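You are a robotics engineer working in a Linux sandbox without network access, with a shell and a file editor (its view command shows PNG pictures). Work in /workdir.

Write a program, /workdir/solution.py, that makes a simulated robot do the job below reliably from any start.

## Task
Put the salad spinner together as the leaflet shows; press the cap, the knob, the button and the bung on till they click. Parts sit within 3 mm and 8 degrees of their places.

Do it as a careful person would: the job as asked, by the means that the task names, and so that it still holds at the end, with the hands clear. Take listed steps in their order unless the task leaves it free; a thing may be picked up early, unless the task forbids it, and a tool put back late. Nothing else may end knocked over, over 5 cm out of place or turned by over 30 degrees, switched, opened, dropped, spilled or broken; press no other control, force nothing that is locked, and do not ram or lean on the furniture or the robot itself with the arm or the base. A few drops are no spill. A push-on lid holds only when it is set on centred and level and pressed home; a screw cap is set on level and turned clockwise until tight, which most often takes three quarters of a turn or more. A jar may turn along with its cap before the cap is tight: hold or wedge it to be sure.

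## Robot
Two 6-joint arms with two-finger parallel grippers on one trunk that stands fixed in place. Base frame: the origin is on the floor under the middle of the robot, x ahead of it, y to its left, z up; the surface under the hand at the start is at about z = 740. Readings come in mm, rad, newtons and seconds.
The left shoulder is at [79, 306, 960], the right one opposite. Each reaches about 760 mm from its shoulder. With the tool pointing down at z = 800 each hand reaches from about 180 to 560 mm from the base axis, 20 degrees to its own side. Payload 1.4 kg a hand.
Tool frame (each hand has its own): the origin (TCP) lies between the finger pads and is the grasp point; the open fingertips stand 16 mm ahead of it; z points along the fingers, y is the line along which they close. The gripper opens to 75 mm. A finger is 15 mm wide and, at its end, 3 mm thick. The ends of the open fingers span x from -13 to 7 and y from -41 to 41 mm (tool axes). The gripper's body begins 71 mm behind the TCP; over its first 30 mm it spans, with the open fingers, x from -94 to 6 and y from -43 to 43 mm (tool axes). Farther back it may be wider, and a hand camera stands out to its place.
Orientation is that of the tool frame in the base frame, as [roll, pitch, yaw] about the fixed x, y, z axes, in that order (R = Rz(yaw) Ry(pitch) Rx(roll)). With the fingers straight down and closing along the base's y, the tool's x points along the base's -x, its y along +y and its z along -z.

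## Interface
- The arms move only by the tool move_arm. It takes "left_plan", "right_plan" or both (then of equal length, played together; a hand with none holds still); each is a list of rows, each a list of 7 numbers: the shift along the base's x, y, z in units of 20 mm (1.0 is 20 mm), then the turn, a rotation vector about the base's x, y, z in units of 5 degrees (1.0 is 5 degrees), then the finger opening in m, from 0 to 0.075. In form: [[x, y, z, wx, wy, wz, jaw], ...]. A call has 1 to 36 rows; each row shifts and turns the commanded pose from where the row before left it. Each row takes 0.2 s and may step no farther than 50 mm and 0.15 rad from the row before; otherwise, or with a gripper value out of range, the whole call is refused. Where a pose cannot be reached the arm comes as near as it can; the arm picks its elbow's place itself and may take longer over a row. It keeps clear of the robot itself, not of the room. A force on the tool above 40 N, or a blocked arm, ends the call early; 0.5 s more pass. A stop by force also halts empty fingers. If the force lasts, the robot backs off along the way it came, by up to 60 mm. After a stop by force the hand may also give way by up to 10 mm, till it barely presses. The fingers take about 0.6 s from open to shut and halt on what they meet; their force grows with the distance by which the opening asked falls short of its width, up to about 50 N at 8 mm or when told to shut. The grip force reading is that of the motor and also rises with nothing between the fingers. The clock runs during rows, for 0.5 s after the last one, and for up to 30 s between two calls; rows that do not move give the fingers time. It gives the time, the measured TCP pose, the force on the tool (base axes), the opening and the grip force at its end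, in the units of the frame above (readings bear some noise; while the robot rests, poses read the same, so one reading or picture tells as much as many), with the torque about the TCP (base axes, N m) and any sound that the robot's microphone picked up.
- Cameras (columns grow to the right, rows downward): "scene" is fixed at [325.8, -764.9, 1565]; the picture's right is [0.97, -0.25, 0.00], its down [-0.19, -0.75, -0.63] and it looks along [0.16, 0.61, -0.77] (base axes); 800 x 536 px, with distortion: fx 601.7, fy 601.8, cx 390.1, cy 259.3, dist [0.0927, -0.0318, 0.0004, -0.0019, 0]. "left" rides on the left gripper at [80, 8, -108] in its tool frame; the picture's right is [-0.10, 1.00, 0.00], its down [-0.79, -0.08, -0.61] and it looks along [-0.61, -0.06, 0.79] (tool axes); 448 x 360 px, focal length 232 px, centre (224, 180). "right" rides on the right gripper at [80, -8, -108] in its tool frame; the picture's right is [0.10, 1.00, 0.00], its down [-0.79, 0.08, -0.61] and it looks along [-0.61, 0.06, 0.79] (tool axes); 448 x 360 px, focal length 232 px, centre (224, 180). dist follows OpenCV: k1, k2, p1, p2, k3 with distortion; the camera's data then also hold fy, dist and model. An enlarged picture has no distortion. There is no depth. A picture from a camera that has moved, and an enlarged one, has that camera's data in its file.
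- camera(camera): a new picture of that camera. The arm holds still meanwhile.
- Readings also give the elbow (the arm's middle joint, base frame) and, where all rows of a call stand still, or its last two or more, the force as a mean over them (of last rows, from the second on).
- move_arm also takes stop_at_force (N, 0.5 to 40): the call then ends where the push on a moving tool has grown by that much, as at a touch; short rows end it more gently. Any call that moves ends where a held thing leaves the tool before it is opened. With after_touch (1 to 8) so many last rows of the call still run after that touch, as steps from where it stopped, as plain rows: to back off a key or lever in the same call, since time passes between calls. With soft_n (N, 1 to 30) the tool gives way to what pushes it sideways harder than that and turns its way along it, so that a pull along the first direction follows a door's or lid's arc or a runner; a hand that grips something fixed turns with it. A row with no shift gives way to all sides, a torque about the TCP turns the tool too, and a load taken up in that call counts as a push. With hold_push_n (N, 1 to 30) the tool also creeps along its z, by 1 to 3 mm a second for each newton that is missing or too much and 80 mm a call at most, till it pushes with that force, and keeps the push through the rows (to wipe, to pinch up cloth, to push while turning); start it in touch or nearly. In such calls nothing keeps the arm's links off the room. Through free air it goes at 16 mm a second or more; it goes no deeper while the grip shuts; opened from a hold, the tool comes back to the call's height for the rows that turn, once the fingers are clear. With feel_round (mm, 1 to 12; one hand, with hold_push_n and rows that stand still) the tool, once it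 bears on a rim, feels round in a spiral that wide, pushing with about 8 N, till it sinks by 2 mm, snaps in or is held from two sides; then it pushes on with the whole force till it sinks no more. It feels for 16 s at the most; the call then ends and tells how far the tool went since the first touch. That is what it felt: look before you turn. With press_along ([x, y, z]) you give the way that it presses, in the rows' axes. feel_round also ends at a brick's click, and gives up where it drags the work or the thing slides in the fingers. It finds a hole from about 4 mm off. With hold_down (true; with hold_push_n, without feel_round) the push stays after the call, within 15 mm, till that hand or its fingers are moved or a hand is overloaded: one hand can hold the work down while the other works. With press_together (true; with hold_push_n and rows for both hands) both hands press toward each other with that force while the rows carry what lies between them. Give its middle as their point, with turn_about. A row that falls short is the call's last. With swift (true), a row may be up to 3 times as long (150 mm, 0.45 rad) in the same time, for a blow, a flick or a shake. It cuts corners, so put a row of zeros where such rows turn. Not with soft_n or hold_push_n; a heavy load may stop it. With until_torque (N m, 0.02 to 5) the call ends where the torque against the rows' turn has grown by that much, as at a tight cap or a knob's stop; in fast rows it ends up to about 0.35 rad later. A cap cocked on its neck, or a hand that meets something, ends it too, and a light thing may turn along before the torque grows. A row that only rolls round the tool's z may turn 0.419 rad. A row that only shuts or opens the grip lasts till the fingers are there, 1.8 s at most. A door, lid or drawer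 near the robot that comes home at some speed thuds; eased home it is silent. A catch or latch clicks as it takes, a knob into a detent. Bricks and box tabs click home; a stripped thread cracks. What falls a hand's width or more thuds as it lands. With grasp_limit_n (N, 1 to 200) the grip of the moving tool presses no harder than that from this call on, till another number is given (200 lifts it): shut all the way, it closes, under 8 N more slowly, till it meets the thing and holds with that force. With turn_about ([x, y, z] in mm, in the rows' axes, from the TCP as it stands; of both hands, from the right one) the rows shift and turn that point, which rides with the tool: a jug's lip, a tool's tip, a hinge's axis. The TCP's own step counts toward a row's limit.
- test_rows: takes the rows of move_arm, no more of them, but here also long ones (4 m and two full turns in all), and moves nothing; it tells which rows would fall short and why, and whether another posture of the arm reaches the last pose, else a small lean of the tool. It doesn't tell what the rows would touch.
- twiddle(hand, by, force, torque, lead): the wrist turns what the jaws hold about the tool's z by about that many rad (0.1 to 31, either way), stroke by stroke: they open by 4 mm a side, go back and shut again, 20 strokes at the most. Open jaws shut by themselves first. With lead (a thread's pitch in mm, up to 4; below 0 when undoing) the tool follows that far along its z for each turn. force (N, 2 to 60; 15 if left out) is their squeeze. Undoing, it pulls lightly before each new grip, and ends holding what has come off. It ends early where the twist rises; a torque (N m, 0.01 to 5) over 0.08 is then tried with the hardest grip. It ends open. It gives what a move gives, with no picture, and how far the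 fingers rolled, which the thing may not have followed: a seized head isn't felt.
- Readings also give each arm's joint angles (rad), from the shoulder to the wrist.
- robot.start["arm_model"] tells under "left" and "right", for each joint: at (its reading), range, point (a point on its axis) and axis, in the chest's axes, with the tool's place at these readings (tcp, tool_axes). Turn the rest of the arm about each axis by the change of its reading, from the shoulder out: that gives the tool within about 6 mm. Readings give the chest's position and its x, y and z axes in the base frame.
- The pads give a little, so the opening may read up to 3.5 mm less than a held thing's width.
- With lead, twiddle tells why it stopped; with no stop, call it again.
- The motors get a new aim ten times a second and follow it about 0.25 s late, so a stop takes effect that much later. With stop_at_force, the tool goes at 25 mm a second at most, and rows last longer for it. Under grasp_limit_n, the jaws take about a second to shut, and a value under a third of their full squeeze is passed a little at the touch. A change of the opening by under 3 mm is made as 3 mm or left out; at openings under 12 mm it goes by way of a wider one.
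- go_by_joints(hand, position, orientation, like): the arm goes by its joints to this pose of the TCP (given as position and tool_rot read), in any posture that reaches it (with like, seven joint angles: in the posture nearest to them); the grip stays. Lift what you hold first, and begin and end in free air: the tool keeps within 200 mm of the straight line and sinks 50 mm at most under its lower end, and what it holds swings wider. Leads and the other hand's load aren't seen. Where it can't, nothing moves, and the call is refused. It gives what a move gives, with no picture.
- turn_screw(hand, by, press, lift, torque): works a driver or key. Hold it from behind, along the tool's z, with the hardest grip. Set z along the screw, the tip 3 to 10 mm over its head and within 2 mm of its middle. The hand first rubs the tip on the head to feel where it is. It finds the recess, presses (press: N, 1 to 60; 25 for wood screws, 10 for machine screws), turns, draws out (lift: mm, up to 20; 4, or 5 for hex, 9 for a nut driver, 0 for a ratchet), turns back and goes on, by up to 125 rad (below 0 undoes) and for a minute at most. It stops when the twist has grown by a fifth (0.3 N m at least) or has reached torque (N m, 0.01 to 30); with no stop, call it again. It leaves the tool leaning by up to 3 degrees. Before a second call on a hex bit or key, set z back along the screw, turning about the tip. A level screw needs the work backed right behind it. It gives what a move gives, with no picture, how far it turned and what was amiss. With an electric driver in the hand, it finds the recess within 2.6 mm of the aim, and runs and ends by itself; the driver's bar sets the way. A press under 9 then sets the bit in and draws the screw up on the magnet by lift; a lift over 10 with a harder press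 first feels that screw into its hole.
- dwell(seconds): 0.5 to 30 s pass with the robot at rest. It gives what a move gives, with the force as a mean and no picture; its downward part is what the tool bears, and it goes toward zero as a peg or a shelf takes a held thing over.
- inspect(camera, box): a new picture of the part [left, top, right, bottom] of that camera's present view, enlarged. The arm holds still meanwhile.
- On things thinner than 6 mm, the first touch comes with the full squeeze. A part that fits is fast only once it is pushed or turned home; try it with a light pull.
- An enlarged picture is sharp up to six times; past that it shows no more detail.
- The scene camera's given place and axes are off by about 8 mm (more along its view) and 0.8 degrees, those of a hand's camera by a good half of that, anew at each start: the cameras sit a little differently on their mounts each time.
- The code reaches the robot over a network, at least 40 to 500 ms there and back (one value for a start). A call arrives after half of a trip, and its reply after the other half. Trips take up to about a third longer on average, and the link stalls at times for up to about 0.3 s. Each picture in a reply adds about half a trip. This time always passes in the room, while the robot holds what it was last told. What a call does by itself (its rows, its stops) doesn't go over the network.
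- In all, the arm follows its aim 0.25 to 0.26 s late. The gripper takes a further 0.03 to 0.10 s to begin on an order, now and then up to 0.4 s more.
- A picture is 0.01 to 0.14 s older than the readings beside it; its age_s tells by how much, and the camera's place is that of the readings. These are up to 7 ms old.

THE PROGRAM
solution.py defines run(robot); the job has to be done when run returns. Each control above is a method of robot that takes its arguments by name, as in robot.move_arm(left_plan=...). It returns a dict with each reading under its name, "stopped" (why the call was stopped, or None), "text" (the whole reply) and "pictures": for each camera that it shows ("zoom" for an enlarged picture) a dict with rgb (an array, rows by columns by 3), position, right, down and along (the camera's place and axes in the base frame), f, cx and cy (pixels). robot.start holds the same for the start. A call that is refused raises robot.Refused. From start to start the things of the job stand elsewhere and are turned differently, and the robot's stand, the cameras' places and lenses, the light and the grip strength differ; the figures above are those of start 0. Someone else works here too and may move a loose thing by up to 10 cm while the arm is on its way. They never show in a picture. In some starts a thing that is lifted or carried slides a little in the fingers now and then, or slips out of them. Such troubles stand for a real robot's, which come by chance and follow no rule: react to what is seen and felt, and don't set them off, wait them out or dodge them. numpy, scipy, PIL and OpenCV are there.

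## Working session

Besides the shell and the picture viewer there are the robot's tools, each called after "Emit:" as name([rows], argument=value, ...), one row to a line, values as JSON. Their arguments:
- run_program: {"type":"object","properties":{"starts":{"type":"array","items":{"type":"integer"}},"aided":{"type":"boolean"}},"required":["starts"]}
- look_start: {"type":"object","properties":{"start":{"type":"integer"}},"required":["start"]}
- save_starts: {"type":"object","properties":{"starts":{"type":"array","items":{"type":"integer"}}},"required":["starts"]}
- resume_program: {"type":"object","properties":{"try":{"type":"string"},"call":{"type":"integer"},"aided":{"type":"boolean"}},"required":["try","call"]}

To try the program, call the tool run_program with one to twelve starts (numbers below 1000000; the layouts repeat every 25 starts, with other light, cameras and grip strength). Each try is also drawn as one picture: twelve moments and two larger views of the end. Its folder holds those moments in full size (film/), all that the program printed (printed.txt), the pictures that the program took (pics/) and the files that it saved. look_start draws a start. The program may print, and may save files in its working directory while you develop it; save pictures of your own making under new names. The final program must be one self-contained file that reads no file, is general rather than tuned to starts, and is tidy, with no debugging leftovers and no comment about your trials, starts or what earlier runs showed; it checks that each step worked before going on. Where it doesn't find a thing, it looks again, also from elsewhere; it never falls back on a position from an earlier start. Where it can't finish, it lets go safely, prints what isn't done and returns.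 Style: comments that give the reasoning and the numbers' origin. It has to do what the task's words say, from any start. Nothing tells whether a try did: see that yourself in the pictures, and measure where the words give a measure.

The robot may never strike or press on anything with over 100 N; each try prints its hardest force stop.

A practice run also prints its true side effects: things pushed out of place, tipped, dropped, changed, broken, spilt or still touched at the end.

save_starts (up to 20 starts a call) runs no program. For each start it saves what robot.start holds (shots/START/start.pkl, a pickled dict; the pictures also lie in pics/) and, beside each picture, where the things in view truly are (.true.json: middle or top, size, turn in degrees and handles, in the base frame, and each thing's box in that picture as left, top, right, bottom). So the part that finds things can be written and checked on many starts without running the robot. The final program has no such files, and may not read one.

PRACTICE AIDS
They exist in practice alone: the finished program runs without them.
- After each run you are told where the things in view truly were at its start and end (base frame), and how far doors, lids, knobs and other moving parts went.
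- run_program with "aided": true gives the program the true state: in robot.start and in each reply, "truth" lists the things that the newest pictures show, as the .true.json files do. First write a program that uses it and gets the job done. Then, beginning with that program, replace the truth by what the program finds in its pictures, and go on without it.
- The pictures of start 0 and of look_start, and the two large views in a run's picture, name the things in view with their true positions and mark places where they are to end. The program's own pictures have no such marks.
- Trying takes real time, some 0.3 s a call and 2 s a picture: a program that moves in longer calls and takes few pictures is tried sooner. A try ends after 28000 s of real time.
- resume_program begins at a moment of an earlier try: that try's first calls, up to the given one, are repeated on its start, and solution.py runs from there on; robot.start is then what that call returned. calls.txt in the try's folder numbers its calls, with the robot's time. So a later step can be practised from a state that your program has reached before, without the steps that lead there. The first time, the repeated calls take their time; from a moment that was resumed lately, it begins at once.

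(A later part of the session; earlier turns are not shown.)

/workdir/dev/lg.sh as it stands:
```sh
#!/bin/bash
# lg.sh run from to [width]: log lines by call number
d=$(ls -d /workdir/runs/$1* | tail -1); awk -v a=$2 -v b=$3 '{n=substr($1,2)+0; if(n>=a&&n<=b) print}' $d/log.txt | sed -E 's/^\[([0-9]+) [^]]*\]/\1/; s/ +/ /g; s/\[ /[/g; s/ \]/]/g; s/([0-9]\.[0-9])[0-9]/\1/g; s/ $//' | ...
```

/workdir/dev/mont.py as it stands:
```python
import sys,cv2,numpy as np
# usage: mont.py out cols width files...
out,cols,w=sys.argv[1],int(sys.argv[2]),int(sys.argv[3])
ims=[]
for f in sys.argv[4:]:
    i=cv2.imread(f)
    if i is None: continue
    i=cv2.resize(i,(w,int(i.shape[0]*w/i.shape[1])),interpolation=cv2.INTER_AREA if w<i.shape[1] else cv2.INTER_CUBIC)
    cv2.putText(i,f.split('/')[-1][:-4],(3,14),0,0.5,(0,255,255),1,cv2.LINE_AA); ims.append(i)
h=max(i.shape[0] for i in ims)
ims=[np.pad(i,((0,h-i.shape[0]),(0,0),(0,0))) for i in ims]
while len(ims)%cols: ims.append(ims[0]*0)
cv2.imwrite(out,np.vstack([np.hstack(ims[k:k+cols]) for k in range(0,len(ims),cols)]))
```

```bash
cd /workdir; cat src/50_planning.py
```

```text
# ======================================================================================
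# Choosing grips, postures and paths
# ======================================================================================

TRUNK_X, TRUNK_TOP = 190.0, 975.0  # test_rows finds the robot's own trunk in the way short of these
SPINS = about(2, np.arange(0, 360, 10) * DEG)
# The least gap of each piece of the hand from other things, and from the table. The farther a
# piece is from the fingertips, the less exactly its place is known.
LEAST_ROOM = np.array([[0.5, 2, 0.5, 2, 3, 3, 3, 3], [0.5] * 8])


def strain(arm, T):
    """The cost of the arm's posture at each tool pose; infinite out of reach."""
    q = arm.joints(T)
    room = np.minimum(q - JOINT_LOW, JOINT_HIGH - q).min(-1)
    cost = 0.06 / (np.maximum(room, 0) + 0.03) + 0.15 * q[..., 5] ** 2 + 0.5 * q[..., 4] ** 2
    return np.where(room > 0.04, cost, np.inf)


def body_points(arm):
    """Points all over a hand and along its forearm."""
    points = [(a + b) / 2 for piece in hand_pieces(round(arm.width))
              for a, b in itertools.combinations_with_replacement(piece.corners, 2)]
    _, _, elbow, wrist, *_ = links_at(arm.side, arm.q)
    # The robot keeps its arms farther apart than their shapes call for.
    star = np.r_[np.eye(3), -np.eye(3)]
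    hand = put(arm.pose, points)[:, None] + 22 * star[np.arange(len(points)) % 6, None]
    forearm = np.linspace(elbow[:3, 3], wrist[:3, 3], 8)[:, None] + 65 * star
    return np.r_[hand.reshape(-1, 3), forearm.reshape(-1, 3)]


class Obstacles:
    """What a hand has to keep clear of: clouds of points, the table with its boards, the trunk."""

    def __init__(self, clouds, boards=None):
        self.points, self.boards = np.vstack([np.zeros((0, 3)), *clouds]), boards

    def floor(self, points):
        z = np.full(len(points), TABLE_Z if self.boards else BOARD_Z)
        for board in self.boards:
            z[np.all(np.abs(put(board, points)[:, :2]) < BOARD_HALF + 2, axis=1)] = BOARD_Z
        return z

    def gaps(self, T, pieces):
        """Each piece's distance from the clouds, and from table and trunk, up to 40 mm."""
        points = (self.points - T[:3, 3]) @ T[:3, :3]
        points = points[np.abs(points - [0, 0, -90]).max(1) < 240]
        gaps = np.full((2, len(pieces)), 40.0)
        for i, piece in enumerate(pieces):
            offset = points - piece.middle
            near = points[np.einsum("ni,ni->n", offset, offset) < (piece.size + 25) ** 2]
            gaps[0, i] = piece.distance(near).min(initial=40)
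            if self.boards is not None:
                corners = put(T, piece.corners)
                below = corners[:, 2] - (self.floor(corners) if corners[:, 2].min() < BOARD_Z + 25 else BOARD_Z)
                trunk = np.maximum(corners[:, 0] - np.interp(corners[:, 2], [800, 880], [TRUNK_X - 30, TRUNK_X]),
                                   corners[:, 2] - TRUNK_TOP)
                gaps[1, i] = min(below.min() - piece.pad, trunk.min(), 40)
        return gaps

    def crowding(self, T, width, lifts=(0,)):
        """The cost of how near the hand comes to things at T and above it; infinite if it touches."""
        gaps = np.full((2, 8), 40.0)
        for lift in lifts:
            gaps = np.minimum(gaps, self.gaps(raised(T, lift), hand_pieces(round(width))))
            if np.any(gaps < LEAST_ROOM):
                return np.inf
        gaps[1, :4] += 5  # the fingertips are meant to come near the table
        blind = self.gaps(T, [SIGHT])[0, 0] < 0
        return 2 * np.exp(-gaps[:, :4] / 2.5).sum() + 2 * np.exp(-gaps[:, 4:] / 6).sum() + 1.5 * blind


class Grip:
    """A way to hold a part: the tool's poses in the part's frame, one for each spin about its axis."""

    def __init__(self, kind, hold, width, cost):
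        self.kind, self.holds, self.width, self.cost = kind, SPINS @ hold, width, cost

    def free(self):
        """At which spins the hand stays clear of the part itself, from open to nearly shut."""
        own, holds = Obstacles([SHAPES[self.kind].cloud]), self.holds[:None if self.kind in LEAFLET_YAW else 1]
        widest = 8 if self.kind in LEAFLET_YAW else LEAST_GAP  # well away from the sockets and pins
        return np.resize([all(own.gaps(hold, hand_pieces(round(self.width + 2 * gap))).min() > least
                              for gap, least in ((widest, 0.4), (2, 0))) for hold in holds], len(SPINS))


LEAST_GAP = 4.5  # between each opened finger and the part
LEAFLET_YAW = {"lid": -90 * DEG, "wheel": -140 * DEG}  # as seen "from above"; both spin freely
# Where a part can be held: (width, least height of the fingertips, top of that stretch, cost),
# and for a pinch on a wall, that wall's radius and flare.
HOLDS = {
    "bowl": [(3, 80, 100, 0, 84.8, 10.8 * DEG)],
    "basket": [(18, 8, 20, 0), (2.2, 60, 78, 3, 73.2, 11.6 * DEG)],
    "plate": [(12, 42, 73, 0)],
    "lid": [(5, 12.5, 22, 0, 50.5, 0)],
    "sun": [(18.8, 12, 19, 0), (22, 2, 10, 2)],
    "planet": [(14, 11.8, 19, 0), (29, 2, 10, 0.7)],
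    "wheel": [(24, 27, 37, 0)],
    "collar": [(22, 1.5, 9, 0)],
    "knob": [(22.8, 31, 44, 0)],
    "cap": [(24, 2, 12, 0)],
    "plunger": [(12, 13, 23, 0)],
    "button": [(30, 8, 20, 0)],
    "bung": [(12.6, 11, 22, 0), (29, 6, 9, 4)],
}


def hand_across(lean, depth):
    """A tool that leans by this much against the z axis, its fingertips at height 0, and the
    axis through the middle of the fingers' lowest `depth` mm."""
    hand = leaning(0, lean) @ pose(-PAD)
    corners = put(hand, [(6, 0, -20), (6, 0, 16)] + [(x, 0, z) for z, x, _ in FINGER[:2]])
    outline = np.linspace(corners[:-1], corners[1:], 60).reshape(-1, 3)
    tip = outline[outline[:, 2] < outline[:, 2].min() + depth / 2]
    return pose(-np.array([(tip[:, 0].min() + tip[:, 0].max()) / 2, 0, tip[:, 2].min()])) @ hand


@functools.cache
def grips_for(kind):
    """The fingers close square to the part's axis and lean by any angle; a lying part can
    also be taken by its two ends."""
    shape, grips = SHAPES[kind], []
    for width, low, top, cost, *wall in HOLDS[kind]:
        holds = []
        for lean in range(-30, 51, 5) if shape.large else range(-45, 66, 5):  # from above, down to the least height
            hand = hand_across(lean * DEG, min(top - low, 11))
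            holds += [(lean, 0, pose((0, radius, low)) @ about(0, -flare) @ hand)
                      for radius, flare in ((wall, np.negative(wall)) if wall else [(0, 0)])]
        if not shape.large:  # from the side or from below, with the pad's own point or a shallower one
            leans = [lean for lean in range(-180, 180, 5) if abs(lean) > 35 and (abs(lean) < 70 or lean % 10 == 0)]
            holds += [(lean, 0.5 + 0.6 * short, raised(leaning(0, lean * DEG), min(low + 6, (low + top) / 2))
                       @ pose(-PAD - UP * short)) for lean in leans for short in (0, 3)]
        grips += [Grip(kind, hold, width, cost + more + 0.5 * min(abs(lean / 45 - 0.3), 1.5) ** 2)
                  for lean, more, hold in holds]
    if not shape.large:
        endwise = pose(shape.middle) @ about(0, np.pi / 2)
        grips += [Grip(kind, endwise @ pose(-PAD - UP * short), shape.height, 2 + 0.6 * short) for short in (0, 3)]
    return grips


class Station:
    """A pose at which a part is picked up or set down, and what each grip costs there.

    The hand has to be able to rise from it by `rise`, and may let go at any of `drops` above it.
    Grips that are like those of the `failed` carries cost more."""

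    def __init__(self, T, obstacles, rise=25, drops=(0,), failed=()):
        self.pose, self.obstacles, self.rise, self.drops, self.failed = T, obstacles, rise, drops, failed
        self.bound, self.cost = functools.cache(self.bound), functools.cache(self.cost)

    def bound(self, arm, grip):
        """The cost of the arm's posture alone, at each spin."""
        tools = self.pose @ grip.holds
        alike = sum((tools * (carry.source.pose @ carry.take))[:, :3, :3].sum((1, 2)) > 1 + 2 * np.cos(25 * DEG)
                    for carry in self.failed if carry.arm is arm)
        return strain(arm, np.array([tools, raised(tools, self.rise)])).max(0) + 2 * alike

    def cost(self, arm, grip):
        """The whole cost at each spin, and the drop that it takes."""
        costs, drops = np.full(len(SPINS), np.inf), np.zeros(len(SPINS))
        for i in np.flatnonzero(np.isfinite(self.bound(arm, grip))):
            for drop in self.drops:
                cost = self.bound(arm, grip)[i] + 0.12 * drop
                if cost < costs[i]:
                    cost += self.obstacles.crowding(self.pose @ grip.holds[i], grip.width + 2 * LEAST_GAP,
                                                    np.linspace(drop, max(self.rise, drop), 3))
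                    if cost < costs[i]:
                        costs[i], drops[i] = cost, drop
        return costs, drops


class Carry:
    """The cheapest way for one hand to take a part from one station to another; false if there is none.

    `take` and `leave` are the tool's poses in the two stations' frames. Costs only rank the choices:
    an easy carry comes to about 2, one that all but touches things or a joint's stop to 20."""

    def __init__(self, arms, kind, source, target, limit=40.0, yaw=None):
        self.cost, self.arm, self.source, self.target = limit, None, source, target
        options = []
        for arm, grip in itertools.product(arms, grips_for(kind)):
            bound = grip.cost + source.bound(arm, grip).min()
            if bound < limit:
                options.append((bound + target.bound(arm, grip).min(), arm, grip))
        # A part whose yaw shows is turned as the leaflet has it, where that costs little.
        turns = yaw_of(target.pose) + (np.arange(len(SPINS)) - np.arange(len(SPINS))[:, None]) * 10 * DEG
        askew = 0 if yaw is None else 1.5 * np.minimum(np.abs(wrap(turns - yaw)), 2)
        for bound, arm, grip in sorted(options, key=lambda option: option[0]):
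            if bound >= self.cost:
                break
            if not grip.free.any():
                continue
            taking = np.where(grip.free, grip.cost + source.cost(arm, grip)[0], np.inf)
            if taking.min() + target.bound(arm, grip).min() < self.cost:
                setting, drops = target.cost(arm, grip)
                costs = taking[:, None] + setting + askew
                i, j = np.unravel_index(costs.argmin(), costs.shape)
                if costs[i, j] < self.cost:
                    self.cost, self.arm, self.grip, self.drop = costs[i, j], arm, grip, drops[j]
                    self.take, self.leave = grip.holds[i], grip.holds[j]

    def __bool__(self):
        return self.arm is not None


def free_spots(part, obstacles):
    """Level places on and between the boards where the part would stand clear of all else:
    rows of (x, y, z, the room left around it)."""
    corners = np.vstack([put(inverse(board), np.array(BOARD.lines)[:, 0]) for board in obstacles.boards])
    shape, spots = part.shape, []
    foot = norm(shape.cloud[shape.cloud[:, 2] < 9, :2]).max() if shape.large else shape.size
    ring = (foot + 4) * SPINS[::3, :3, 0]
    area = Convex([(x, y, z) for x, y, _ in corners for z in (0, 2000)])  # surely all table
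    others = cKDTree(obstacles.points)
    for x, y in itertools.product(*(np.arange(low, high, 15) for low, high in zip(corners.min(0)[:2], corners.max(0)))):
        levels = obstacles.floor(ring + (x, y, 0))
        if np.ptp(levels) == 0 and area.distance(ring + (x, y, 1000)).max() < 0.2 * foot:
            room = others.query(shape.cloud[::9] + (x, y, levels[0]), distance_upper_bound=70)[0].min()
            spots.append((x, y, levels[0], min(room, 70)))
    return np.array([spot for spot in spots if spot[3] > 8]).reshape(-1, 4)


def rests_for(part, obstacles):
    """A few stations at which the part can be put by to change the grip or the hand."""
    spots, rests = free_spots(part, obstacles), []
    for wanted in (330, 0), (400, 0), (400, 200), (400, -200), (380, 380), (380, -380), (500, 100), (500, -100):
        if not len(spots):
            break
        x, y, z, _ = spots[np.argmin(norm(spots[:, :2] - wanted) - 2.5 * spots[:, 3])]
        spots = spots[norm(spots[:, :2] - (x, y)) > 40]
        rests.append(pose((x, y, z)))
        if not part.shape.large and tilt_of(part.pose) > 55 * DEG:  # it may as well lie, along an arm's reach
            for side, head in itertools.product(ARM_BASE, (1, -1)):
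                rests.append(pose((x, y, z + part.shape.radius)) @ about(2, bearing_of(side, (x, y, z)))
                             @ about(1, head * np.pi / 2) @ pose(-part.shape.middle))
    return [Station(T, obstacles) for T in rests]


def plan_carry(arms, part, source, target):
    """The cheapest way between two stations, straight there or by way of a rest: its cost and its first carry."""
    yaw = LEAFLET_YAW.get(part.kind)
    best = Carry(arms, part.kind, source, target, yaw=yaw)
    total, detour = best.cost, 6  # putting a part by is worth avoiding, but not at any price
    if total > detour + 5:
        for rest in rests_for(part, source.obstacles):
            first = Carry(arms, part.kind, source, rest, total - detour - 2)
            second = first and Carry(arms, part.kind, rest, target, total - detour - first.cost, yaw)
            if second:
                best, total = first, first.cost + second.cost + detour
    DEV.total = total  # dev
    return total, best


def awkwardness(places, size, obstacles):
    """A rough cost of picking up a part of this size at each place: it may be far off, behind
    something tall, beside another part or on a board's edge."""
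    tall, every = (cKDTree(obstacles.points[obstacles.points[:, 2] > z, :2]) for z in (TABLE_Z + 45, 0))
    costs = []
    for base in ARM_BASE.values():
        ways = (base - places)[:, :2]
        # To reach beyond 500 mm the hand has to lean, and lies along 200 mm of the way back to the shoulder.
        room = tall.query(places[:, None, :2] + unit(ways)[:, None] * np.arange(0, 201, 50)[:, None])[0].min(1)
        barred = np.maximum(110 - room, 0) * np.interp(norm(ways), (480, 600), (0.1, 1))
        costs.append((np.maximum(np.abs(norm(ways) - 430) - 130, 0) + barred) / 10)
    levels = np.array([obstacles.floor(places + (size + 6) * way) for way in SPINS[::4, :3, 0]])
    return np.min(costs, 0) + np.maximum(size + 25 - every.query(places[:, :2])[0], 0) / 4 + np.ptp(levels, axis=0) / 4


def pushing_tools(arm, point):
    """Tool poses within reach, in all attitudes, that put the shut fingers' middle, 8 mm from
    their ends, at the point."""
    heading, lean, roll = np.radians(list(itertools.product(
        range(-120, 121, 20), range(5, 66, 10), range(-180, 180, 20)))).T
    tools = leaning(bearing_of(arm.side, point) + heading, lean) @ about(2, roll)
    tools[:, :3, 3] = point - tools[:, :3, :3] @ [-3, 0, 8]
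    return tools[np.isfinite(strain(arm, tools))]


def plan_shove(arms, part, obstacles):
    """How the shut fingers best shove a small part to where it is handier: (arm, tool's start, shift).
    Unlike a grip, that works with the hand rolled any way, its camera clear of the table and the spinner."""
    cloud, size, options = put(part.pose, part.shape.cloud), part.shape.size, []
    own, others, foot = Obstacles([cloud]), cKDTree(obstacles.points), cloud[:, 2].min()

    def open_track(shift):
        """It cannot be shoved up onto a board, nor into another thing, nor towards the table's front edge."""
        track = np.vstack([cloud[::7] + share * shift for share in np.linspace(0.3, 1, 5)])
        return (obstacles.floor(track).max() < foot + 3 and others.query(track)[0].min() > 4
                and track[:, 0].min() >= min(cloud[:, 0].min(), 330))

    shifts = [far * way for far in (35, 70) for way in SPINS[:, :3, 0] if open_track(far * way)]
    present, *after = awkwardness(part.middle + np.array([0 * UP, *shifts]), size, obstacles)
    tips = np.vstack([piece.corners for piece in hand_pieces(0)[:4:2]])
    for arm in arms:
        tools = pushing_tools(arm, part.middle)
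        tools[:, 2, 3] = foot + 3 - (tools[:, 2, :3] @ tips.T).min(1)  # the fingertips pass 3 mm above the ground
        tools = tools[[np.isfinite(obstacles.crowding(tool, 0, (0, 30))) for tool in tools]]
        # The part goes straightest before the fingers' front edges or their two backs.
        faces = unit([(1, 0, 0), (0, 1, 0.18), (0, -1, 0.18)]) @ tools[:, :3, :3].mT
        for shift, worse in zip(shifts, after - present):
            costs = np.maximum(*(strain(arm, pose(end) @ tools) for end in (-(size + 10) * unit(shift), shift)))
            costs += 10 * (1 - (faces @ unit(shift)).max(1)) + worse
            options += [(costs[i], arm, tools[i], shift) for i in np.argsort(costs)[:12] if worse < 3]
    best, least = None, np.inf
    for cost, arm, tool, shift in sorted(options, key=lambda option: option[0]):
        if cost >= least:
            break
        way = unit(shift)
        start = pose(-8 * way) @ tool
        while min(own.gaps(raised(start, z), hand_pieces(0)).min() for z in (0, 10, 25)) < 4:
            start = pose(-3 * way) @ start
        stroke = tool[:3, 3] - start[:3, 3] + shift - 0.7 * size * way
        stops = [pose(share * stroke) @ start for share in (0, 0.5, 1)]
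        cost += max(strain(arm, T) / 2 + obstacles.crowding(T, 0, (0, 15, 30)) for T in stops)
        if cost < least:
            best, least = (arm, start, stroke), cost
    if not best:
        raise Trouble(f"the {part.name} is out of the hands' reach")
    DEV.note("SHOVE", part.name, part.middle, best[0].side, best[2], best[1][:3, 2], best[1][:3, 0], least)  # dev
    return best


def lifted(arm, T, height):
    """The posture with the tool so far above T, or as near to that as the arm gets."""
    return np.clip(arm.joints(raised(T, height), 0.4), JOINT_LOW + 0.04, JOINT_HIGH - 0.04)


def path_to(arm, goal, obstacles):
    """Joint postures from here to the true tool pose goal: up, across and down, as low as is safe."""
    pieces = hand_pieces(round(arm.width if arm.load else arm.jaw))
    if arm.load:
        pieces = pieces + [Convex(put(arm.load.local, arm.load.shape.cloud[::5]), 2)]

    def gap(T):
        return obstacles.gaps(T, pieces).min()

    def beside(T):
        """A pose near T from which the hand can rise freely, in case something overhangs it."""
        def room(T):
            return min(gap(arm.truly(lifted(arm, T, z))) for z in range(0, 130, 25))
        shifts = [0 * UP, *(far * way for far in (15, 30, 55) for way in SPINS[::4, :3, 0])]
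        return pose(max(shifts, key=lambda shift: min(room(pose(shift) @ T), 12) - norm(shift) / 15)) @ T

    options, least = [], min(0, gap(arm.pose) - 1)
    for sidestep in False, True:
        if max((gap for _, gap, _ in options), default=-np.inf) > min(6, gap(arm.pose) - 1, gap(goal) - 1):
            break
        ends = [beside(T) if sidestep else T for T in (arm.pose, goal)]
        lowest = min(arm.pose[2, 3], goal[2, 3])
        for height in [0] + [z for z in (830, 870, 910, 950, 990, 1040, 1100) if z > lowest]:
            first, last = ([lifted(arm, T, z) for z in (0, height - T[2, 3])[not sidestep:] if z >= 0] for T in ends)
            path = np.vstack([np.linspace(a, b, int(np.abs(b - a).max() / 0.05) + 2)[1:]
                              for a, b in itertools.pairwise([arm.q, *first, *last[::-1], arm.joints(goal)])])
            poses = np.array([arm.pose] + [arm.truly(q) for q in path])
            lengths, gaps = norm(np.diff(poses[:, :3, 3], axis=0)), np.array([gap(T) for T in poses[1:]])
            if gaps.min() > least:
                options.append(((lengths + 2) @ (1 + 40 * np.exp(-gaps / 7)), gaps.min(), path))
                if gaps.min() > 25:
                    break
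    if not options:
        raise Trouble(f"the {arm.side} hand has no free way there")
    return min(options, key=lambda option: option[0])[2]


def viewpoints(arm, points, obstacles, hidden_from, dip, besides):
    """The best few tool poses from which the arm's camera sees these points, looking down by about
    `dip` and across the lines of sight `besides`; hidden_from(eye, points) tells which are covered."""
    middle, mount = points.mean(0), arm.camera.local[:3, 3]
    way = bearing_of(arm.side, middle)
    # The lines of sight pass over or between the open fingers.
    heading, lean, up, aside, far = np.array(list(itertools.product(
        range(-75, 76, 25), range(0, 80, 13), (18, 33), (-20, 0, 20), (210, 280, 360, 460)))).T
    tools = leaning(way + heading * DEG, lean * DEG)
    rays = (tools @ about(1, -up * DEG) @ about(0, aside * DEG))[:, :3, 2]
    eyes = middle - far[:, None] * rays
    tools[:, :3, 3] = eyes - tools[:, :3, :3] @ mount
    alike = np.max([np.abs(rays @ other) for other in besides] + [0 * far], axis=0)
    bounds = strain(arm, tools) + far / 200 + 4 * alike ** 2 + 8 * (rays[:, 2] + np.sin(dip)) ** 2
    bounds[tools[:, 2, 3] < TABLE_Z + 70] = np.inf
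    found = []
    for i in np.argsort(bounds)[:250]:
        if bounds[i] > (found[5][0] if len(found) > 5 else 12):
            break
        gap = obstacles.gaps(tools[i], hand_pieces(75)).min()
        if gap > 20:
            found = sorted(found + [(bounds[i] + (40 - gap) / 15 + 7 * hidden_from(eyes[i], points).mean(), i)])
    return [tools[i] for _, i in found[:6]]
```

```bash
cd /workdir; ls runs/037_start166/v | head -60 | tr '\n' ' '; cd runs/037_start166/v; python3 /workdir/dev/mont.py /workdir/tmp/m.png 3 520 $(ls 0798*.jpg 0809*.jpg 0811r*.jpg 0829*.jpg 0859*.jpg 0861r*.jpg 2>/dev/null)
```

```text
0795.pkl 0795r.jpg 0798.pkl 0798r.jpg 0802.pkl 0802r.jpg 0805.pkl 0805r.jpg 0806.pkl 0806s.jpg 0809.pkl 0809r.jpg 0810.pkl 0810r.jpg 0811.pkl 0811s.jpg 0822.pkl 0822r.jpg 0823x.jpg 0824x.jpg 0825x.jpg 0826x.jpg 0829.pkl 0829s.jpg 0830x.jpg 0833.pkl 0833l.jpg 0834x.jpg 0835x.jpg 0838.pkl 0838l.jpg 0839x.jpg 0842.pkl 0842l.jpg 0843.pkl 0843l.jpg 0846.pkl 0846l.jpg 0850.pkl 0850l.jpg 0853.pkl 0853l.jpg 0854.pkl 0854s.jpg 0859.pkl 0859r.jpg 0860.pkl 0860r.jpg 0861.pkl 0861s.jpg 0864x.jpg 0867.pkl 0867s.jpg 0868x.jpg 0871.pkl 0871l.jpg 0872x.jpg 0875.pkl 0875l.jpg 0876x.jpg 
```

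```bash
cd /workdir/runs/037_start166/v; python3 /workdir/dev/mont.py /workdir/tmp/m.png 3 520 0798r.jpg 0809r.jpg 0810r.jpg 0822r.jpg 0829s.jpg 0859r.jpg 0860r.jpg 0861s.jpg 0853l.jpg; cd /workdir; dev/lg.sh 036_start166 700 800 170 | grep -E "=====|TROUBLE|WORK|ENTRY|CAUGHT|SHOVE|EXAMINE|MET|END|stopped|lid" | tail -30
```

```text
702 fit right px4.2 lid m0.7 n485 s7.8 ok d [-1.5 0.7 -0.3] [0.1 0.1 0.0]
702 fit scene px3.9 lid m0.7 n1291 s0.2 ok d [0.0 -0.0 0.0] [-0.0 -0.0 -0.0]
702 fit right px4.2 lid m0.7 n499 s0.4 ok d [-0.1 0.1 -0.0] [0.0 0.0 -0.0]
702 fit scene px3.9 lid m0.7 n1291 s0.1 ok d [0. -0.0 0.0] [-0.0 -0.0 -0.0]
716 fit right px4.0 lid m0.8 n724 s4.2 ok d [0.2 1.4 1.2] [0.2 0.1 0.2]
716 fit scene px3.9 lid m0.7 n1317 s1.2 ok d [-0.2 -0.4 0.1] [-0.0 -0.0 -0.1]
716 ===== planet right from [576. -109. 758.] t0 lean 45>45 w 14 drop 1.0 cost 1.6/1.6
731 fit right px1.2 lid m0.7 n639 s1.8 LOOSEALL(m0.3 s4) d [2.9 -0.3 2.5] [0.1 -0.0 -0.1]
735 fit right px3.6 lid m0.7 n632 s0.3 ok d [-0.1 0.1 -0.5] [0.0 0.1 0.1]
735 fit scene px3.9 lid m0.7 n990 s1.5 ok d [-1.4 0.1 0.2] [0.0 -0.3 0.0]
741 fit right px4.1 lid m0.8 n584 s4.1 ok d [-0.8 0.9 -0.3] [-0.0 0.0 0.0]
741 fit scene px3.9 lid m0.7 n995 s0.2 ok d [0.0 -0.0 0.0] [-0.0 -0.1 0.0]
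745 fit left px0.8 lid m0.7 n384 s3.9 ok d [-0.1 0.8 -1.2] [-0.4 -0.0 -0.0]
748 fit right px4.1 lid m0.7 n594 s0.6 ok d [-0.0 0.0 0.2] [0.0 0.0 -0.]
748 fit scene px3.9 lid m0.7 n1021 s0.2 ok d [-0.0 0.0 0.0] [-0.0 -0.0 -0.0]
748 fit left px4.1 lid m0.8 n776 s8.2 ok d [0.0 0.5 -0.6] [-0.4 0.0 0.]
752 fit right px4.1 lid m0.7 n593 s3.5 ok d [-0.4 0.5 -0.1] [-0.0 0.0 0.0]
752 fit scene px3.9 lid m0.7 n1027 s0.1 ok d [-0.0 0.0 0.0] [0.0 -0.0 -0.0]
752 fit left px4.1 lid m0.8 n757 s0.9 ok d [0.0 0.1 -0.1] [-0.1 0.1 -0.0]
766 fit right px4.0 lid m0.7 n760 s11.6 ok d [0.0 0.3 2.2] [0.0 -0.1 0.2]
766 fit scene px3.9 lid m0.7 n1000 s1.4 ok d [-0.6 0.1 0.0] [0.0 -0.0 0.]
766 fit left px4.1 lid m0.8 n830 s2.7 ok d [-0.2 0.1 -0.4] [-0.1 0.1 -0.0]
777 EXAMINE planet t25:5.1 t23:5.1 t23:5.1 t157:3.2 t157:3.3
779 ===== planet right from [458. -81. 756.] t23 lean 27>50 w 14 drop 1.0 cost 1.1/1.1
782 fit right px0.8 lid m0.7 n70 s0.7 ok d [-0.2 -0.3 -0.2] [0.1 0.2 0.0]
794 TROUBLE the planet slipped out of the fingers
799 fit right px0.8 lid m0.7 n295 s3.3 ok d [-0.1 -0.5 -1.3] [0.1 -0.0 -0.]
```

View /workdir/tmp/m.png

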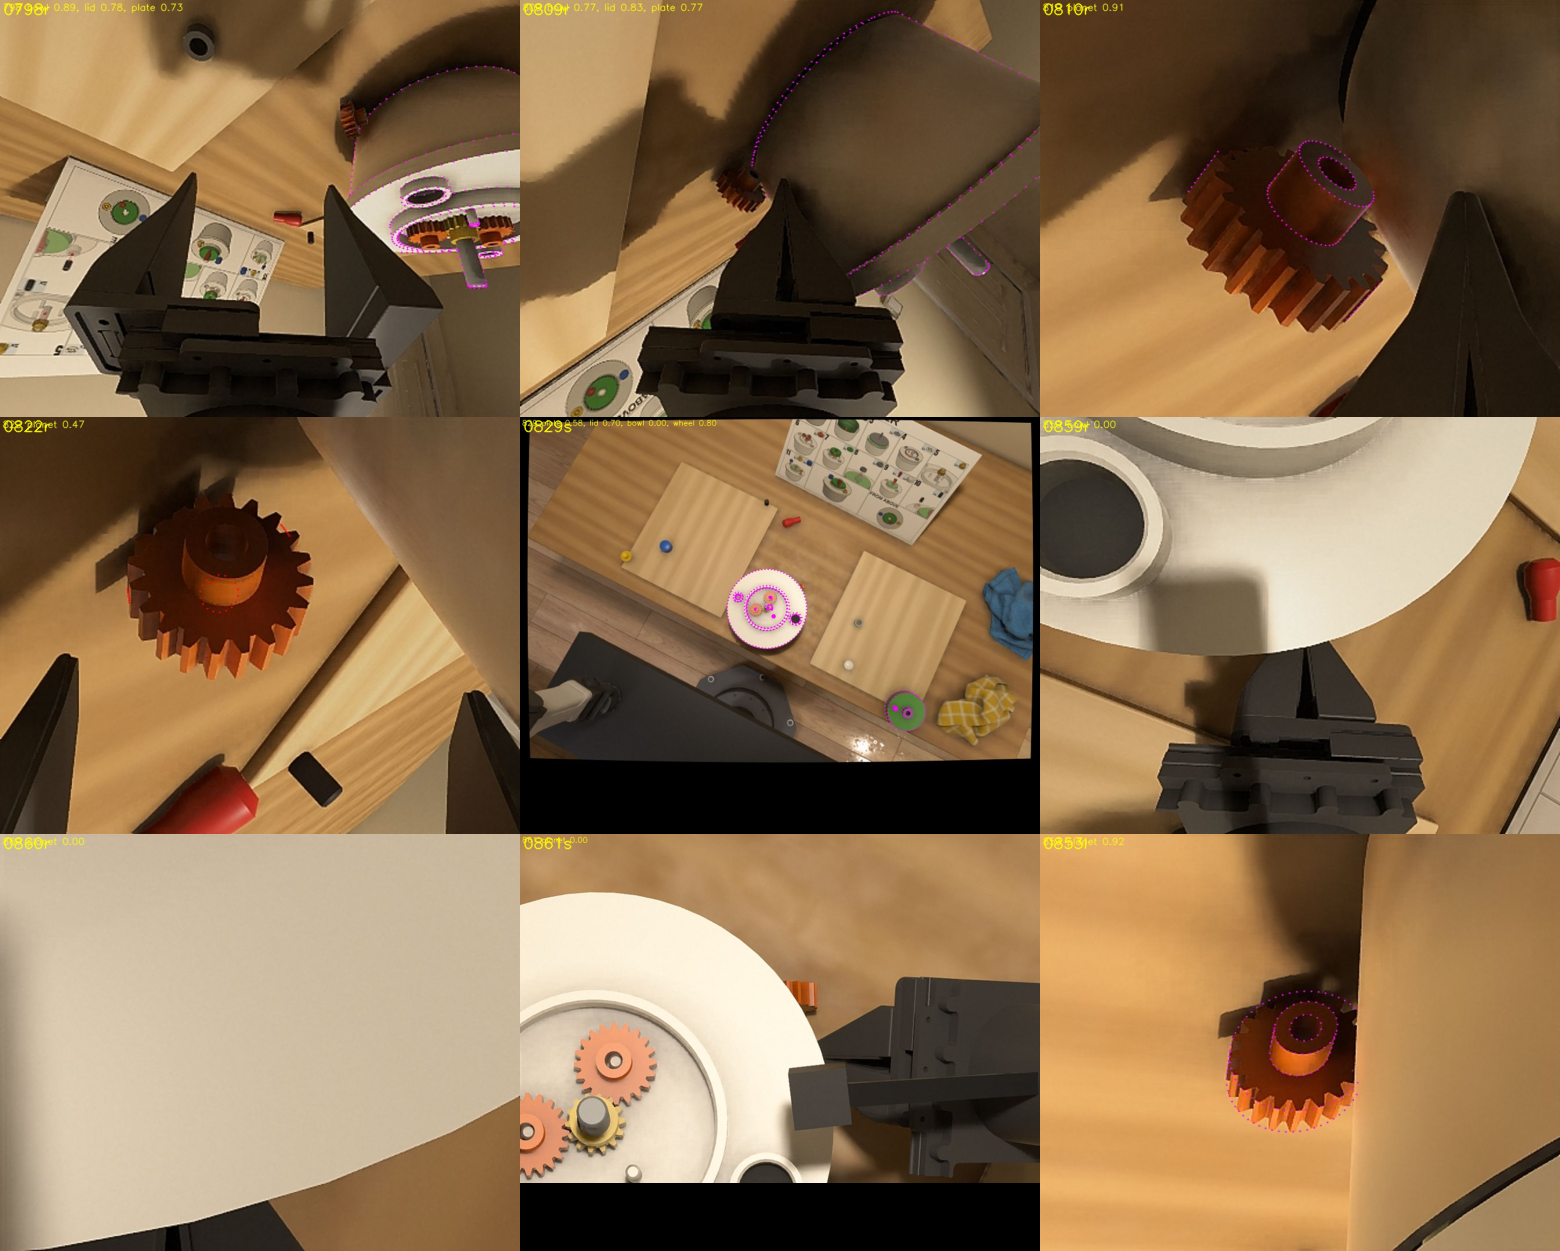

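```bash
cd /workdir; cat src/60_bench.py; cat src/90_job.py
```

```text
# ======================================================================================
# Moving and looking
# ======================================================================================


def rows_through(arm, poses):
    """The rows for move_arm, whose units are 20 mm, 5 degrees and, for the opening, metres."""
    return [[*map(float, step_to(b, a) / spread(20, 5)), arm.jaw / 1000] for a, b in itertools.pairwise(poses)]


def shortfall(reply):
    """By how many mm a row falls short at the worst; a turn counts as at the hand's length."""
    found = re.findall(r"short by ([\d.]+) mm and ([\d.]+) rad", reply["text"])
    return max([float(mm) + 100 * float(rad) for mm, rad in found], default=0.0)


class Bench:
    """The robot and all that is known of its workplace."""

    def __init__(self, robot):
        self.robot, self.belief = robot, Belief()
        self.arms = [Arm(self.belief, side, robot.start) for side in ARM_BASE]
        # The scene camera's stated place is off by about 8 mm and 0.8 degrees.
        self.scene = Camera(self.belief, "scene", robot.start["pictures"]["scene"], spread(10, 1))
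        self.boards = [Thing(self.belief, "board") for _ in range(2)]
        self.parts = [Thing(self.belief, kind) for kind in SHAPES for _ in range(3 if kind == "planet" else 1)]
        self.clicks = self.upsets = 0  # how many have been heard, and how often a thing was not where it should be

    def part(self, kind):
        return next(part for part in self.parts if part.kind == kind)

    def other(self, arm):
        return self.arms[1 - self.arms.index(arm)]

    def nearest_arms(self, point):
        return sorted(self.arms, key=lambda arm: norm(point - ARM_BASE[arm.side]))

    def landmarks(self):
        """The large parts, but for the basket once it is in: its rim would be taken for the plate's."""
        return [part for part in self.parts
                if part.known and part.shape.large and not (part.kind == "basket" and part.parent)]

    def ask(self, control, **arguments):
        """Calls one of the robot's controls, and takes in all that its reply tells."""
        try:
            reply = getattr(self.robot, control)(**arguments)
        except self.robot.Refused as refusal:
            raise Trouble(f"{control} was refused ({refusal})") from refusal
        DEV.asked(self, control, arguments, reply)  # dev
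        self.clicks += bool(re.search("heard:.*(snap|click)", reply["text"]))
        for arm in self.arms:
            if arm.side + "_position" in reply:
                arm.take_reading(reply)
            elif arguments.get("camera") == arm.side:  # a picture's place tells how far the arm has crept
                picture, = reply["pictures"].values()
                arm.take_pose(stated_pose(picture) @ inverse(arm.camera.mount))
        return reply

    def obstacles(self, without=(), arms=()):
        """The boards, the known parts but for those in `without`, and these arms."""
        clouds = [put(part.pose, part.shape.cloud) for part in self.parts if part.known and part not in without]
        return Obstacles(clouds + [body_points(arm) for arm in arms],
                         [inverse(board.pose) for board in self.boards if board.known])

    def ground(self, points):
        """The height at which something let go at each point would land: on the table, a board or a large part."""
        heights = self.obstacles(self.parts).floor(points)
        for part in self.parts:
            if part.known and part.shape.large:
                top = part.pose[2, 3] + part.shape.top(points - part.pose[:3, 3])
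                heights = np.maximum(heights, np.where(top < points[:, 2], top, 0))
        return heights

    def in_area(self, points):
        """Which points lie where the things are. The table's front edge runs just before the boards."""
        if not self.boards[0].known:
            return np.ones(points.shape[:-1], bool)
        corners = np.vstack([put(board.pose, np.array(BOARD.lines)[:, 0]) for board in self.boards])
        return np.all((points > corners.min(0) - (25, 150, np.inf)) & (points < corners.max(0) + (90, 150, np.inf)), -1)

    # ---------------------------------------------------------------------- moving

    def drive(self, arm, poses, pace=30, rest=0, **options):
        """Takes the tool from its present reading through these, by up to pace mm a row, and
        then stands still for rest rows. Gives the last reply."""
        poses = [arm.read, *arm.aims(poses)]
        steps = np.array([step_to(b, a) for a, b in itertools.pairwise(poses)])
        marks = np.r_[0, np.cumsum(np.maximum(norm(steps[:, :3]) / pace, norm(steps[:, 3:]) / 0.13) + 1e-6)]
        count = int(np.ceil(marks[-1]))
        times = np.linspace(0, marks[-1], count + 1)[1:]
        if count > 3:  # the first and the last row go at a third of the pace
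            times = np.interp(np.arange(1, count + 3), [0, 1, count + 1, count + 2],
                              [0, 1 / 3, marks[-1] - 1 / 3, marks[-1]])
        legs = np.minimum(np.searchsorted(marks, times), len(steps)) - 1
        poses = [arm.read] + [nudged(poses[i], steps[i] * (t - marks[i]) / (marks[i + 1] - marks[i]))
                              for i, t in zip(legs, times)]
        rows = rows_through(arm, poses + poses[-1:] * rest)
        for first in range(0, len(rows), 36):
            reply = self.ask("move_arm", **{arm.side + "_plan": rows[first:first + 36]}, **options)
            if arm.load and (arm.width < 0.8 or "left the tool" in reply["text"]):
                part, arm.load = arm.load, None
                part.lose()
                raise Trouble(f"the {part.name} slipped out of the fingers")
            if reply["stopped"] and not options or shortfall(reply) > 6:
                raise Trouble(f"the {arm.side} arm was stopped: {reply['stopped'] or 'out of reach'}")
        return reply

    def nudge(self, arm, step, pace=4):
        """A short step; one row of rest lets the arm settle before it is read."""
        self.drive(arm, [nudged(arm.read, np.pad(step, (0, 6 - len(step))))], pace, rest=1)
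        arm.review_lag()

    def travel(self, arm, goal, without=()):
        """Goes to a true tool pose, over whatever is in the way."""
        path = path_to(arm, goal, self.obstacles([arm.load, *without], [self.other(arm)]))
        poses = [tool_at(arm.side, q) for q in path]
        trial = rows_through(arm, [arm.read] + poses[::-(len(poses) // 12 + 1)][::-1])
        if shortfall(self.ask("test_rows", **{arm.side + "_plan": trial})) > 6:
            raise Trouble(f"the {arm.side} arm cannot go that way")
        self.drive(arm, poses, 28 if arm.load else 42, rest=1)

    def bring_camera(self, arm, points, dip, thing=None, besides=()):
        """Takes an empty hand to where its camera sees these points (of that thing) well.
        Gives the view from there, or None if it cannot get to any such place."""
        arm.jaw, obstacles = 75, self.obstacles()
        # The other hand needs room to go down with its part, and up again.
        obstacles.points = np.vstack([obstacles.points, *(body_points(self.other(arm)) + UP * z for z in (-45, 0, 45))])
        for goal in viewpoints(arm, points, obstacles, self.cover(arm.camera, thing), dip, besides):
            with contextlib.suppress(Trouble):
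                self.travel(arm, goal)
                if self.other(arm).load:
                    self.leave_room(arm)
                view = self.shoot(arm.camera)
                self.take_bearings(view, [thing])
                return view
        return None

    def leave_room(self, arm):
        """Backs off for as long as the robot would halt the other hand, near its present axis, for this arm's sake."""
        other = self.other(arm)
        away = unit(arm.pose[:3, 3] - other.pose[:3, 3])
        poses = [other.read] + [pose(12 * away + UP * z) @ other.read for z in (30, 0, -30, -60)]
        for _ in range(4):
            if "other arm" not in self.ask("test_rows", **{other.side + "_plan": rows_through(other, poses)})["text"]:
                break
            DEV.note("LEAVING ROOM")  # dev
            self.travel(arm, pose(25 * away) @ arm.pose)

    def glide(self, arm, goal, pace=12, within=0.0, tries=1):
        """Goes straight to a true tool pose nearby. Each step ends a mm or two off at random, so
        it is repeated until the height is `within` so much, and the rest within a little more.
        It gives way to whatever it meets, and tells whether it has got to within 4 mm all the same."""
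        for _ in range(tries):
            step = step_to(goal, arm.pose)
            if np.all(np.abs(step) < within * spread((1.5, 1.5, 1), 1.5)):
                break
            self.nudge(arm, step, pace)
            if arm.force[2] > 7 or norm(arm.force) > 11:  # in free air, friction shows as less
                short = norm(step_to(goal, arm.pose)[:3])
                self.nudge(arm, 0.4 * arm.force)
                DEV.note("MET SOMETHING", short)  # dev
                return short < 4
        return True

    def lift(self, arm, height, pace=10):
        """Raises the tool, as straight as the arm's reach allows."""
        self.drive(arm, [tool_at(arm.side, lifted(arm, arm.pose, h)) for h in (height / 2, height)], pace)

    def set_jaw(self, arm, opening):
        arm.jaw = float(np.clip(opening, 0, 75))
        with contextlib.suppress(Trouble):  # the fingers move even where the arm strains to hold its pose
            self.drive(arm, [arm.read], rest=1)

    def park(self, arm, other_first=True):
        """Swings the arm out to its side, where it hides nothing and is in nobody's way."""
        way = np.sign(ARM_BASE[arm.side][1]) * 85 * DEG
        goal = pose(ARM_BASE[arm.side]) @ about(2, way) @ pose((260, 0, 45)) @ leaning(0, 10 * DEG)
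        try:
            if norm(step_to(goal, arm.pose)[:3]) > 50:
                self.travel(arm, goal)
        except Trouble:
            if not other_first or self.other(arm).load:
                raise
            self.park(self.other(arm), False)
            self.park(arm, False)

    # ---------------------------------------------------------------------- looking

    def shoot(self, camera, point=None, radius=None):
        """A picture; given a point, an enlarged one that holds this many mm around it."""
        if point is not None:
            x, y, z = put(inverse(camera.pose), point)
            k1, k2 = camera.distortion[:2]
            ray = np.array([x, y]) / max(z, 20)
            middle = camera.centre + camera.f * ray * (1 + k1 * ray @ ray + k2 * (ray @ ray) ** 2)
            # Enlarged pictures gain nothing past six times.
            share = max(2 * radius * camera.f / max(z, 20) * np.sqrt(1 + ray @ ray) / camera.extent[1], 1 / 6)
            if share < 0.85:
                half = camera.extent * share / 2
                middle = np.clip(middle, half, camera.extent - half)
                window = [int(round(v)) for v in (*(middle - half), *(middle + half))]
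                return View(camera, self.ask("inspect", camera=camera.name, box=window)["pictures"]["zoom"])
        return View(camera, self.ask("camera", camera=camera.name)["pictures"][camera.name])

    def cover(self, camera, thing=None):
        """Gives hidden(eye, points): which points the hands and the other parts hide from an eye."""
        covers = [(part.pose, part.shape, {}) for part in self.parts if part.known and part is not thing]
        for arm in self.arms:
            own = camera is arm.camera
            covers += [(arm.pose, piece, {"margin": 1 if own else 2})
                       for piece in hand_pieces(round(arm.width))[:5 if own else None]]
            if not own:
                covers += [(T, ARM_LINK, {"margin": 5}) for T in links_at(arm.side, arm.q)[1:3]]
        covers = [(inverse(T), put(T, shape.middle), shape, more) for T, shape, more in covers]

        def hidden(eye, points):
            hit, rays, far = np.zeros(len(points), bool), unit(points - eye), norm(points - eye)
            for back, middle, shape, more in covers:
                along = np.clip(rays @ (middle - eye), 0, far)
                near = ~hit & (norm(eye + rays * along[:, None] - middle) < shape.size + 5)
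                if near.any():
                    hit[near] = shape.blocks(put(back, points[near]), put(back, eye), **more)
            return hit
        return hidden

    def hider(self, camera, thing=None):
        """As cover(), but for the camera where it is now, and for points in its own frame."""
        eye, hidden = camera.pose, self.cover(camera, thing)
        return lambda points: hidden(eye[:3, 3], put(eye, points))

    def fit(self, view, thing, thorough=False):
        """Lays the thing's edges on the view, as far from where it is believed to be as is in doubt."""
        M, J = self.belief.between(view.camera, thing)
        return Fit(view, thing.shape, M, J @ self.belief.cov @ J.T, self.hider(view.camera, thing), thorough=thorough)

    def learn_from(self, fit, thing):
        self.belief.learn(self.belief.between(fit.view.camera, thing)[1], fit.info, fit.pull)

    def measure(self, view, thing, firm=False):
        """Learns from where the thing is in this view; tells whether it was seen there."""
        fit, before = self.fit(view, thing), self.belief.cov.copy()
        # Perhaps it has been nudged, alone or with all else: that is believed if it explains the picture better.
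        for alone in (True, False)[not thing.parent:]:
            if firm or fit.count < 20 or fit.match > 0.7 and fit.surprise < 10:
                break
            kept, self.belief.cov = self.belief.cov, before.copy()
            thing.loosen(alone=alone)
            if view.camera.parent and not alone:
                view.camera.parent.loosen()
            again = self.fit(view, thing, thorough=not alone)
            gain = again.match - fit.match + 0.004 * (fit.surprise - again.surprise)
            if again.good and again.count >= 20 and gain > 0.07:
                again.loose = f"LOOSE{'' if alone else 'ALL'}(m{fit.match:.2f} s{fit.surprise:.0f})"  # dev
                fit = again
                self.upsets += 1
            else:
                self.belief.cov = kept
        DEV.fitted(self, view, thing, fit)  # dev
        if fit.good:
            self.learn_from(fit, thing)
        return fit.good

    def look_at(self, cameras, things, point, radius):
        """Measures these things in an enlarged picture from each camera; gives those that were seen."""
        upsets, views = self.upsets, [self.shoot(camera, point, radius) for camera in cameras]
        pairs = list(itertools.product(views, things))
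        seen = {thing for view, thing in pairs if self.measure(view, thing)}
        if self.upsets > upsets and len(pairs) > 1:  # what was learnt before the upset has been doubted with it
            seen |= {thing for view, thing in pairs if self.measure(view, thing, firm=True)}
        return seen

    def take_bearings(self, view, without=()):
        """Measures the large parts in a view, which fixes where its camera truly is."""
        large = [part for part in self.landmarks()
                 if part not in without and view.shows(put(inverse(view.camera.pose), part.middle), -40)]
        large.sort(key=lambda part: -unit(put(inverse(view.camera.pose), part.middle))[2])
        return sum(self.measure(view, part) for part in large)

    def check_fingers(self, arm):
        """Measures where the camera sits on the hand, by the open fingers in its picture.
        Gives the number of pictures in which that worked."""
        good = 0
        for view in self.shoot(arm.camera), self.shoot(arm.camera, put(arm.pose, (-12, 0, 0)), 48):
            M, J = self.belief.between(arm.camera, arm)
            fit = Fit(view, finger_edges(arm.width), M, J @ self.belief.cov @ J.T, nothing_hidden, thorough=True)
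            DEV.fitted(self, view, None, fit)  # dev
            if fit.good and fit.match > 0.66:  # more than one finger alone could give
                self.learn_from(fit, arm)
                good += 1
        return good

# ======================================================================================
# The job
# ======================================================================================


def resting_places(bench, carry, part):
    """Poses in which a held part may be set down: where it stood, or else at some free spot."""
    source, grip = carry.source.pose, carry.grip
    if tilt_of(source) < 5 * DEG and source[2, 3] < BOARD_Z + 10:
        yield source
    for rest in rests_for(part, bench.obstacles([part])):
        costs = rest.cost(carry.arm, grip)[0]
        if np.isfinite(costs.min()):
            yield rest.pose @ grip.holds[costs.argmin()] @ inverse(carry.take)
    yield source


def free_hands(bench, carry):
    """After a mishap: sets down what a hand still holds, and lifts the hands clear."""
    for arm in bench.arms:
        for goal in resting_places(bench, carry, arm.load) if arm.load else ():
            with contextlib.suppress(Trouble):
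                put_by(bench, arm, goal)
            if not arm.load:
                break
        if arm.load:
            raise Trouble(f"the {arm.load.name} cannot be set down")
        if bench.obstacles().gaps(arm.pose, hand_pieces(round(arm.width))).min() < 8:
            if arm.jaw == 0 and arm.width > 0.8:
                bench.set_jaw(arm, arm.width + 2 * LEAST_GAP)
            with contextlib.suppress(Trouble):
                bench.lift(arm, 30)


def make_room(bench):
    """The spinner would bar the way to parts that lie close behind the bowl. Where that is so,
    the bowl is first set nearer, on the table between the boards."""
    bowl, boards = bench.part("bowl"), bench.obstacles().boards
    spinner = np.r_[bowl.shape.cloud, SHAPES["lid"].cloud + UP * bowl.shape.height]
    small = np.array([part.middle for part in bench.parts if part.known and not part.shape.large]).reshape(-1, 3)

    def hindrance(at):
        return awkwardness(small, 25, Obstacles([spinner + at], boards)).sum()

    spots = free_spots(bowl, bench.obstacles([bowl]))
    # Nearer than 370 mm, the hands would lack room between the spinner and the trunk.
    spots = spots[(spots[:, 2] == TABLE_Z) & (spots[:, 0] > 370) & (spots[:, 3] > 14), :3]
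    here = bowl.pose[:3, 3]
    best = min(spots, key=lambda at: hindrance(at) + norm(at - here) / 100, default=here)
    DEV.note("hindrance", here, hindrance(here), best, hindrance(best))  # dev
    return pose(best) if hindrance(best) < hindrance(here) - 2 else None  # a small gain is not worth the move


def move_bowl(bench):
    """Makes room if that is called for. Should it not work out, the job is done where the bowl stands."""
    bowl = bench.part("bowl")
    for _ in range(4):
        carry = None
        try:
            if not search(bench, [bowl]):
                raise Trouble("the bowl is not to be seen")
            if (goal := make_room(bench)) is None:
                return
            obstacles = bench.obstacles([bowl])
            carry = Carry(bench.arms, "bowl", Station(bowl.pose, obstacles, 14), Station(goal, obstacles))
            if not carry:
                return
            take(bench, bowl, carry)
            put_by(bench, carry.arm, goal @ carry.leave @ inverse(carry.take))
            if bowl.known:
                return
        except Trouble as trouble:
            print(f"Moving the bowl: {trouble}.")
            DEV.note("TROUBLE", trouble)  # dev
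            free_hands(bench, carry)


def plan_for(bench, seat, failed):
    """The next carry on the part's way to its seat, and the station at that seat."""
    part = seat.part
    aside, height, _ = seat.misfit()
    # A part that hangs on its guide has to be drawn straight off it.
    obstacles, on_guide = bench.obstacles([part]), aside < 8 and height > -5
    source = Station(part.pose, obstacles, max(25, seat.rise - height + 3) if on_guide else 25, failed=failed)
    target = Station(seat.pose, obstacles, seat.rise, seat.drops)
    cost, carry = plan_carry(bench.arms, part, source, target)
    if part.kind in REVERSIBLE and tilt_of(part.pose) > 45 * DEG:  # either end may go down
        flipped = Station(part.pose @ part.shape.flip, obstacles, failed=failed)
        other_cost, other = plan_carry(bench.arms, part, flipped, target)
        if other_cost < cost:
            carry, part.local = other, part.local @ part.shape.flip
    return carry, target


def mount(bench, seat):
    """Gets one part onto its seat. A go that only shoves it or puts it by for a better grip is no failure."""
    part, failures, failed, examined = seat.part, 0, [], False
    for _ in range(16):
        carry = None
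        try:
            if not search(bench, [part]):
                failures += 2
                raise Trouble(f"the {part.name} is nowhere to be seen")
            if not (examined or part.shape.large) and (failures or tilt_of(part.pose) > 3 * DEG):
                examine(bench, part)
            examined = True
            carry, target = plan_for(bench, seat, failed)
            if not carry:
                if part.shape.large:
                    raise Trouble(f"no grip takes the {part.name} to its place")
                shove(bench, part)
                examined = False
                continue
            DEV.planned(part, carry, target)  # dev
            take(bench, part, carry)
            if carry.target is not target:
                put_by(bench, carry.arm, carry.target.pose @ carry.leave @ inverse(carry.take))
                continue
            Fitting(bench, seat, carry).run()
            return
        except (Trouble, ValueError) as trouble:  # the latter comes of a degenerate view or plan
            print(f"Fitting the {part.name}: {trouble}.")
            DEV.note("TROUBLE", trouble, "" if isinstance(trouble, Trouble) else __import__("traceback").format_exc())  # dev
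            free_hands(bench, carry)
            failures, failed, examined = failures + 1, failed + [carry] * bool(carry), False
            if failures > 6:
                break
    raise Trouble(f"the {part.name} could not be fitted")


def assemble(bench, seats):
    """Fits the parts in order, and last looks at all that shows from outside."""
    lid = next(seat for seat in seats if seat.part.kind == "lid")
    for seat in seats:
        if seats.index(seat) < FIRST - 1: seat.done = True; continue  # dev
        checkpoint(bench, seat.part.kind, seats.index(seat) + 1)  # dev
        mount(bench, seat)
        DEV.truth(bench, seat.part)  # dev
        if lid.done:
            with contextlib.suppress(Trouble):  # there is another chance after the next part
                level_lid(bench, lid)
    checkpoint(bench, "end", 99)  # dev
    outer = [seat for seat in seats if seat.clicks or seat.part.kind == "wheel"]
    seen = review(bench, [seat.part for seat in outer])
    for seat in outer:
        DEV.note("END", seat.part.kind, seat.part in seen, np.array(seat.misfit()) / (1, 1, DEG))  # dev
        seat.done &= seat.part in seen and seat.taken
    DEV.note("END lid tilt", tilt_of(lid.part.pose) / DEG, np.array(lid.misfit()) / (1, 1, DEG))  # dev
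    lid.done = False
    level_lid(bench, lid)
    lid.done = True


def withdraw(bench):
    """Leaves the hands empty and clear of the work."""
    for arm in bench.arms:
        if arm.load:  # it has found no resting place, so it is lowered till it touches what lies below
            with contextlib.suppress(Trouble):
                bench.drive(arm, [raised(arm.read, TABLE_Z - arm.load.middle[2])], 12, stop_at_force=15)
            arm.load = None
            bench.set_jaw(arm, 75)
    for arm in bench.arms:
        with contextlib.suppress(Trouble):
            bench.park(arm)


def run(robot):
    """Does the whole job, and tells what is left undone."""
    bench = Bench(robot)
    seats = leaflet(bench)
    try:
        survey(bench)
        DEV.truth(bench)  # dev
        move_bowl(bench)
        assemble(bench, seats)
    except Exception as trouble:  # whatever has gone wrong, the hands are to be left safe
        print(f"Giving up: {trouble}.")
        DEV.note("GIVING UP", __import__("traceback").format_exc())  # dev
    withdraw(bench)
    missing = [seat.part.name for seat in seats if not seat.done]
    print("Not seen to be in place: " + ", ".join(missing) + "." if missing else "The salad spinner is put together.")
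    DEV.flush()  # dev
```

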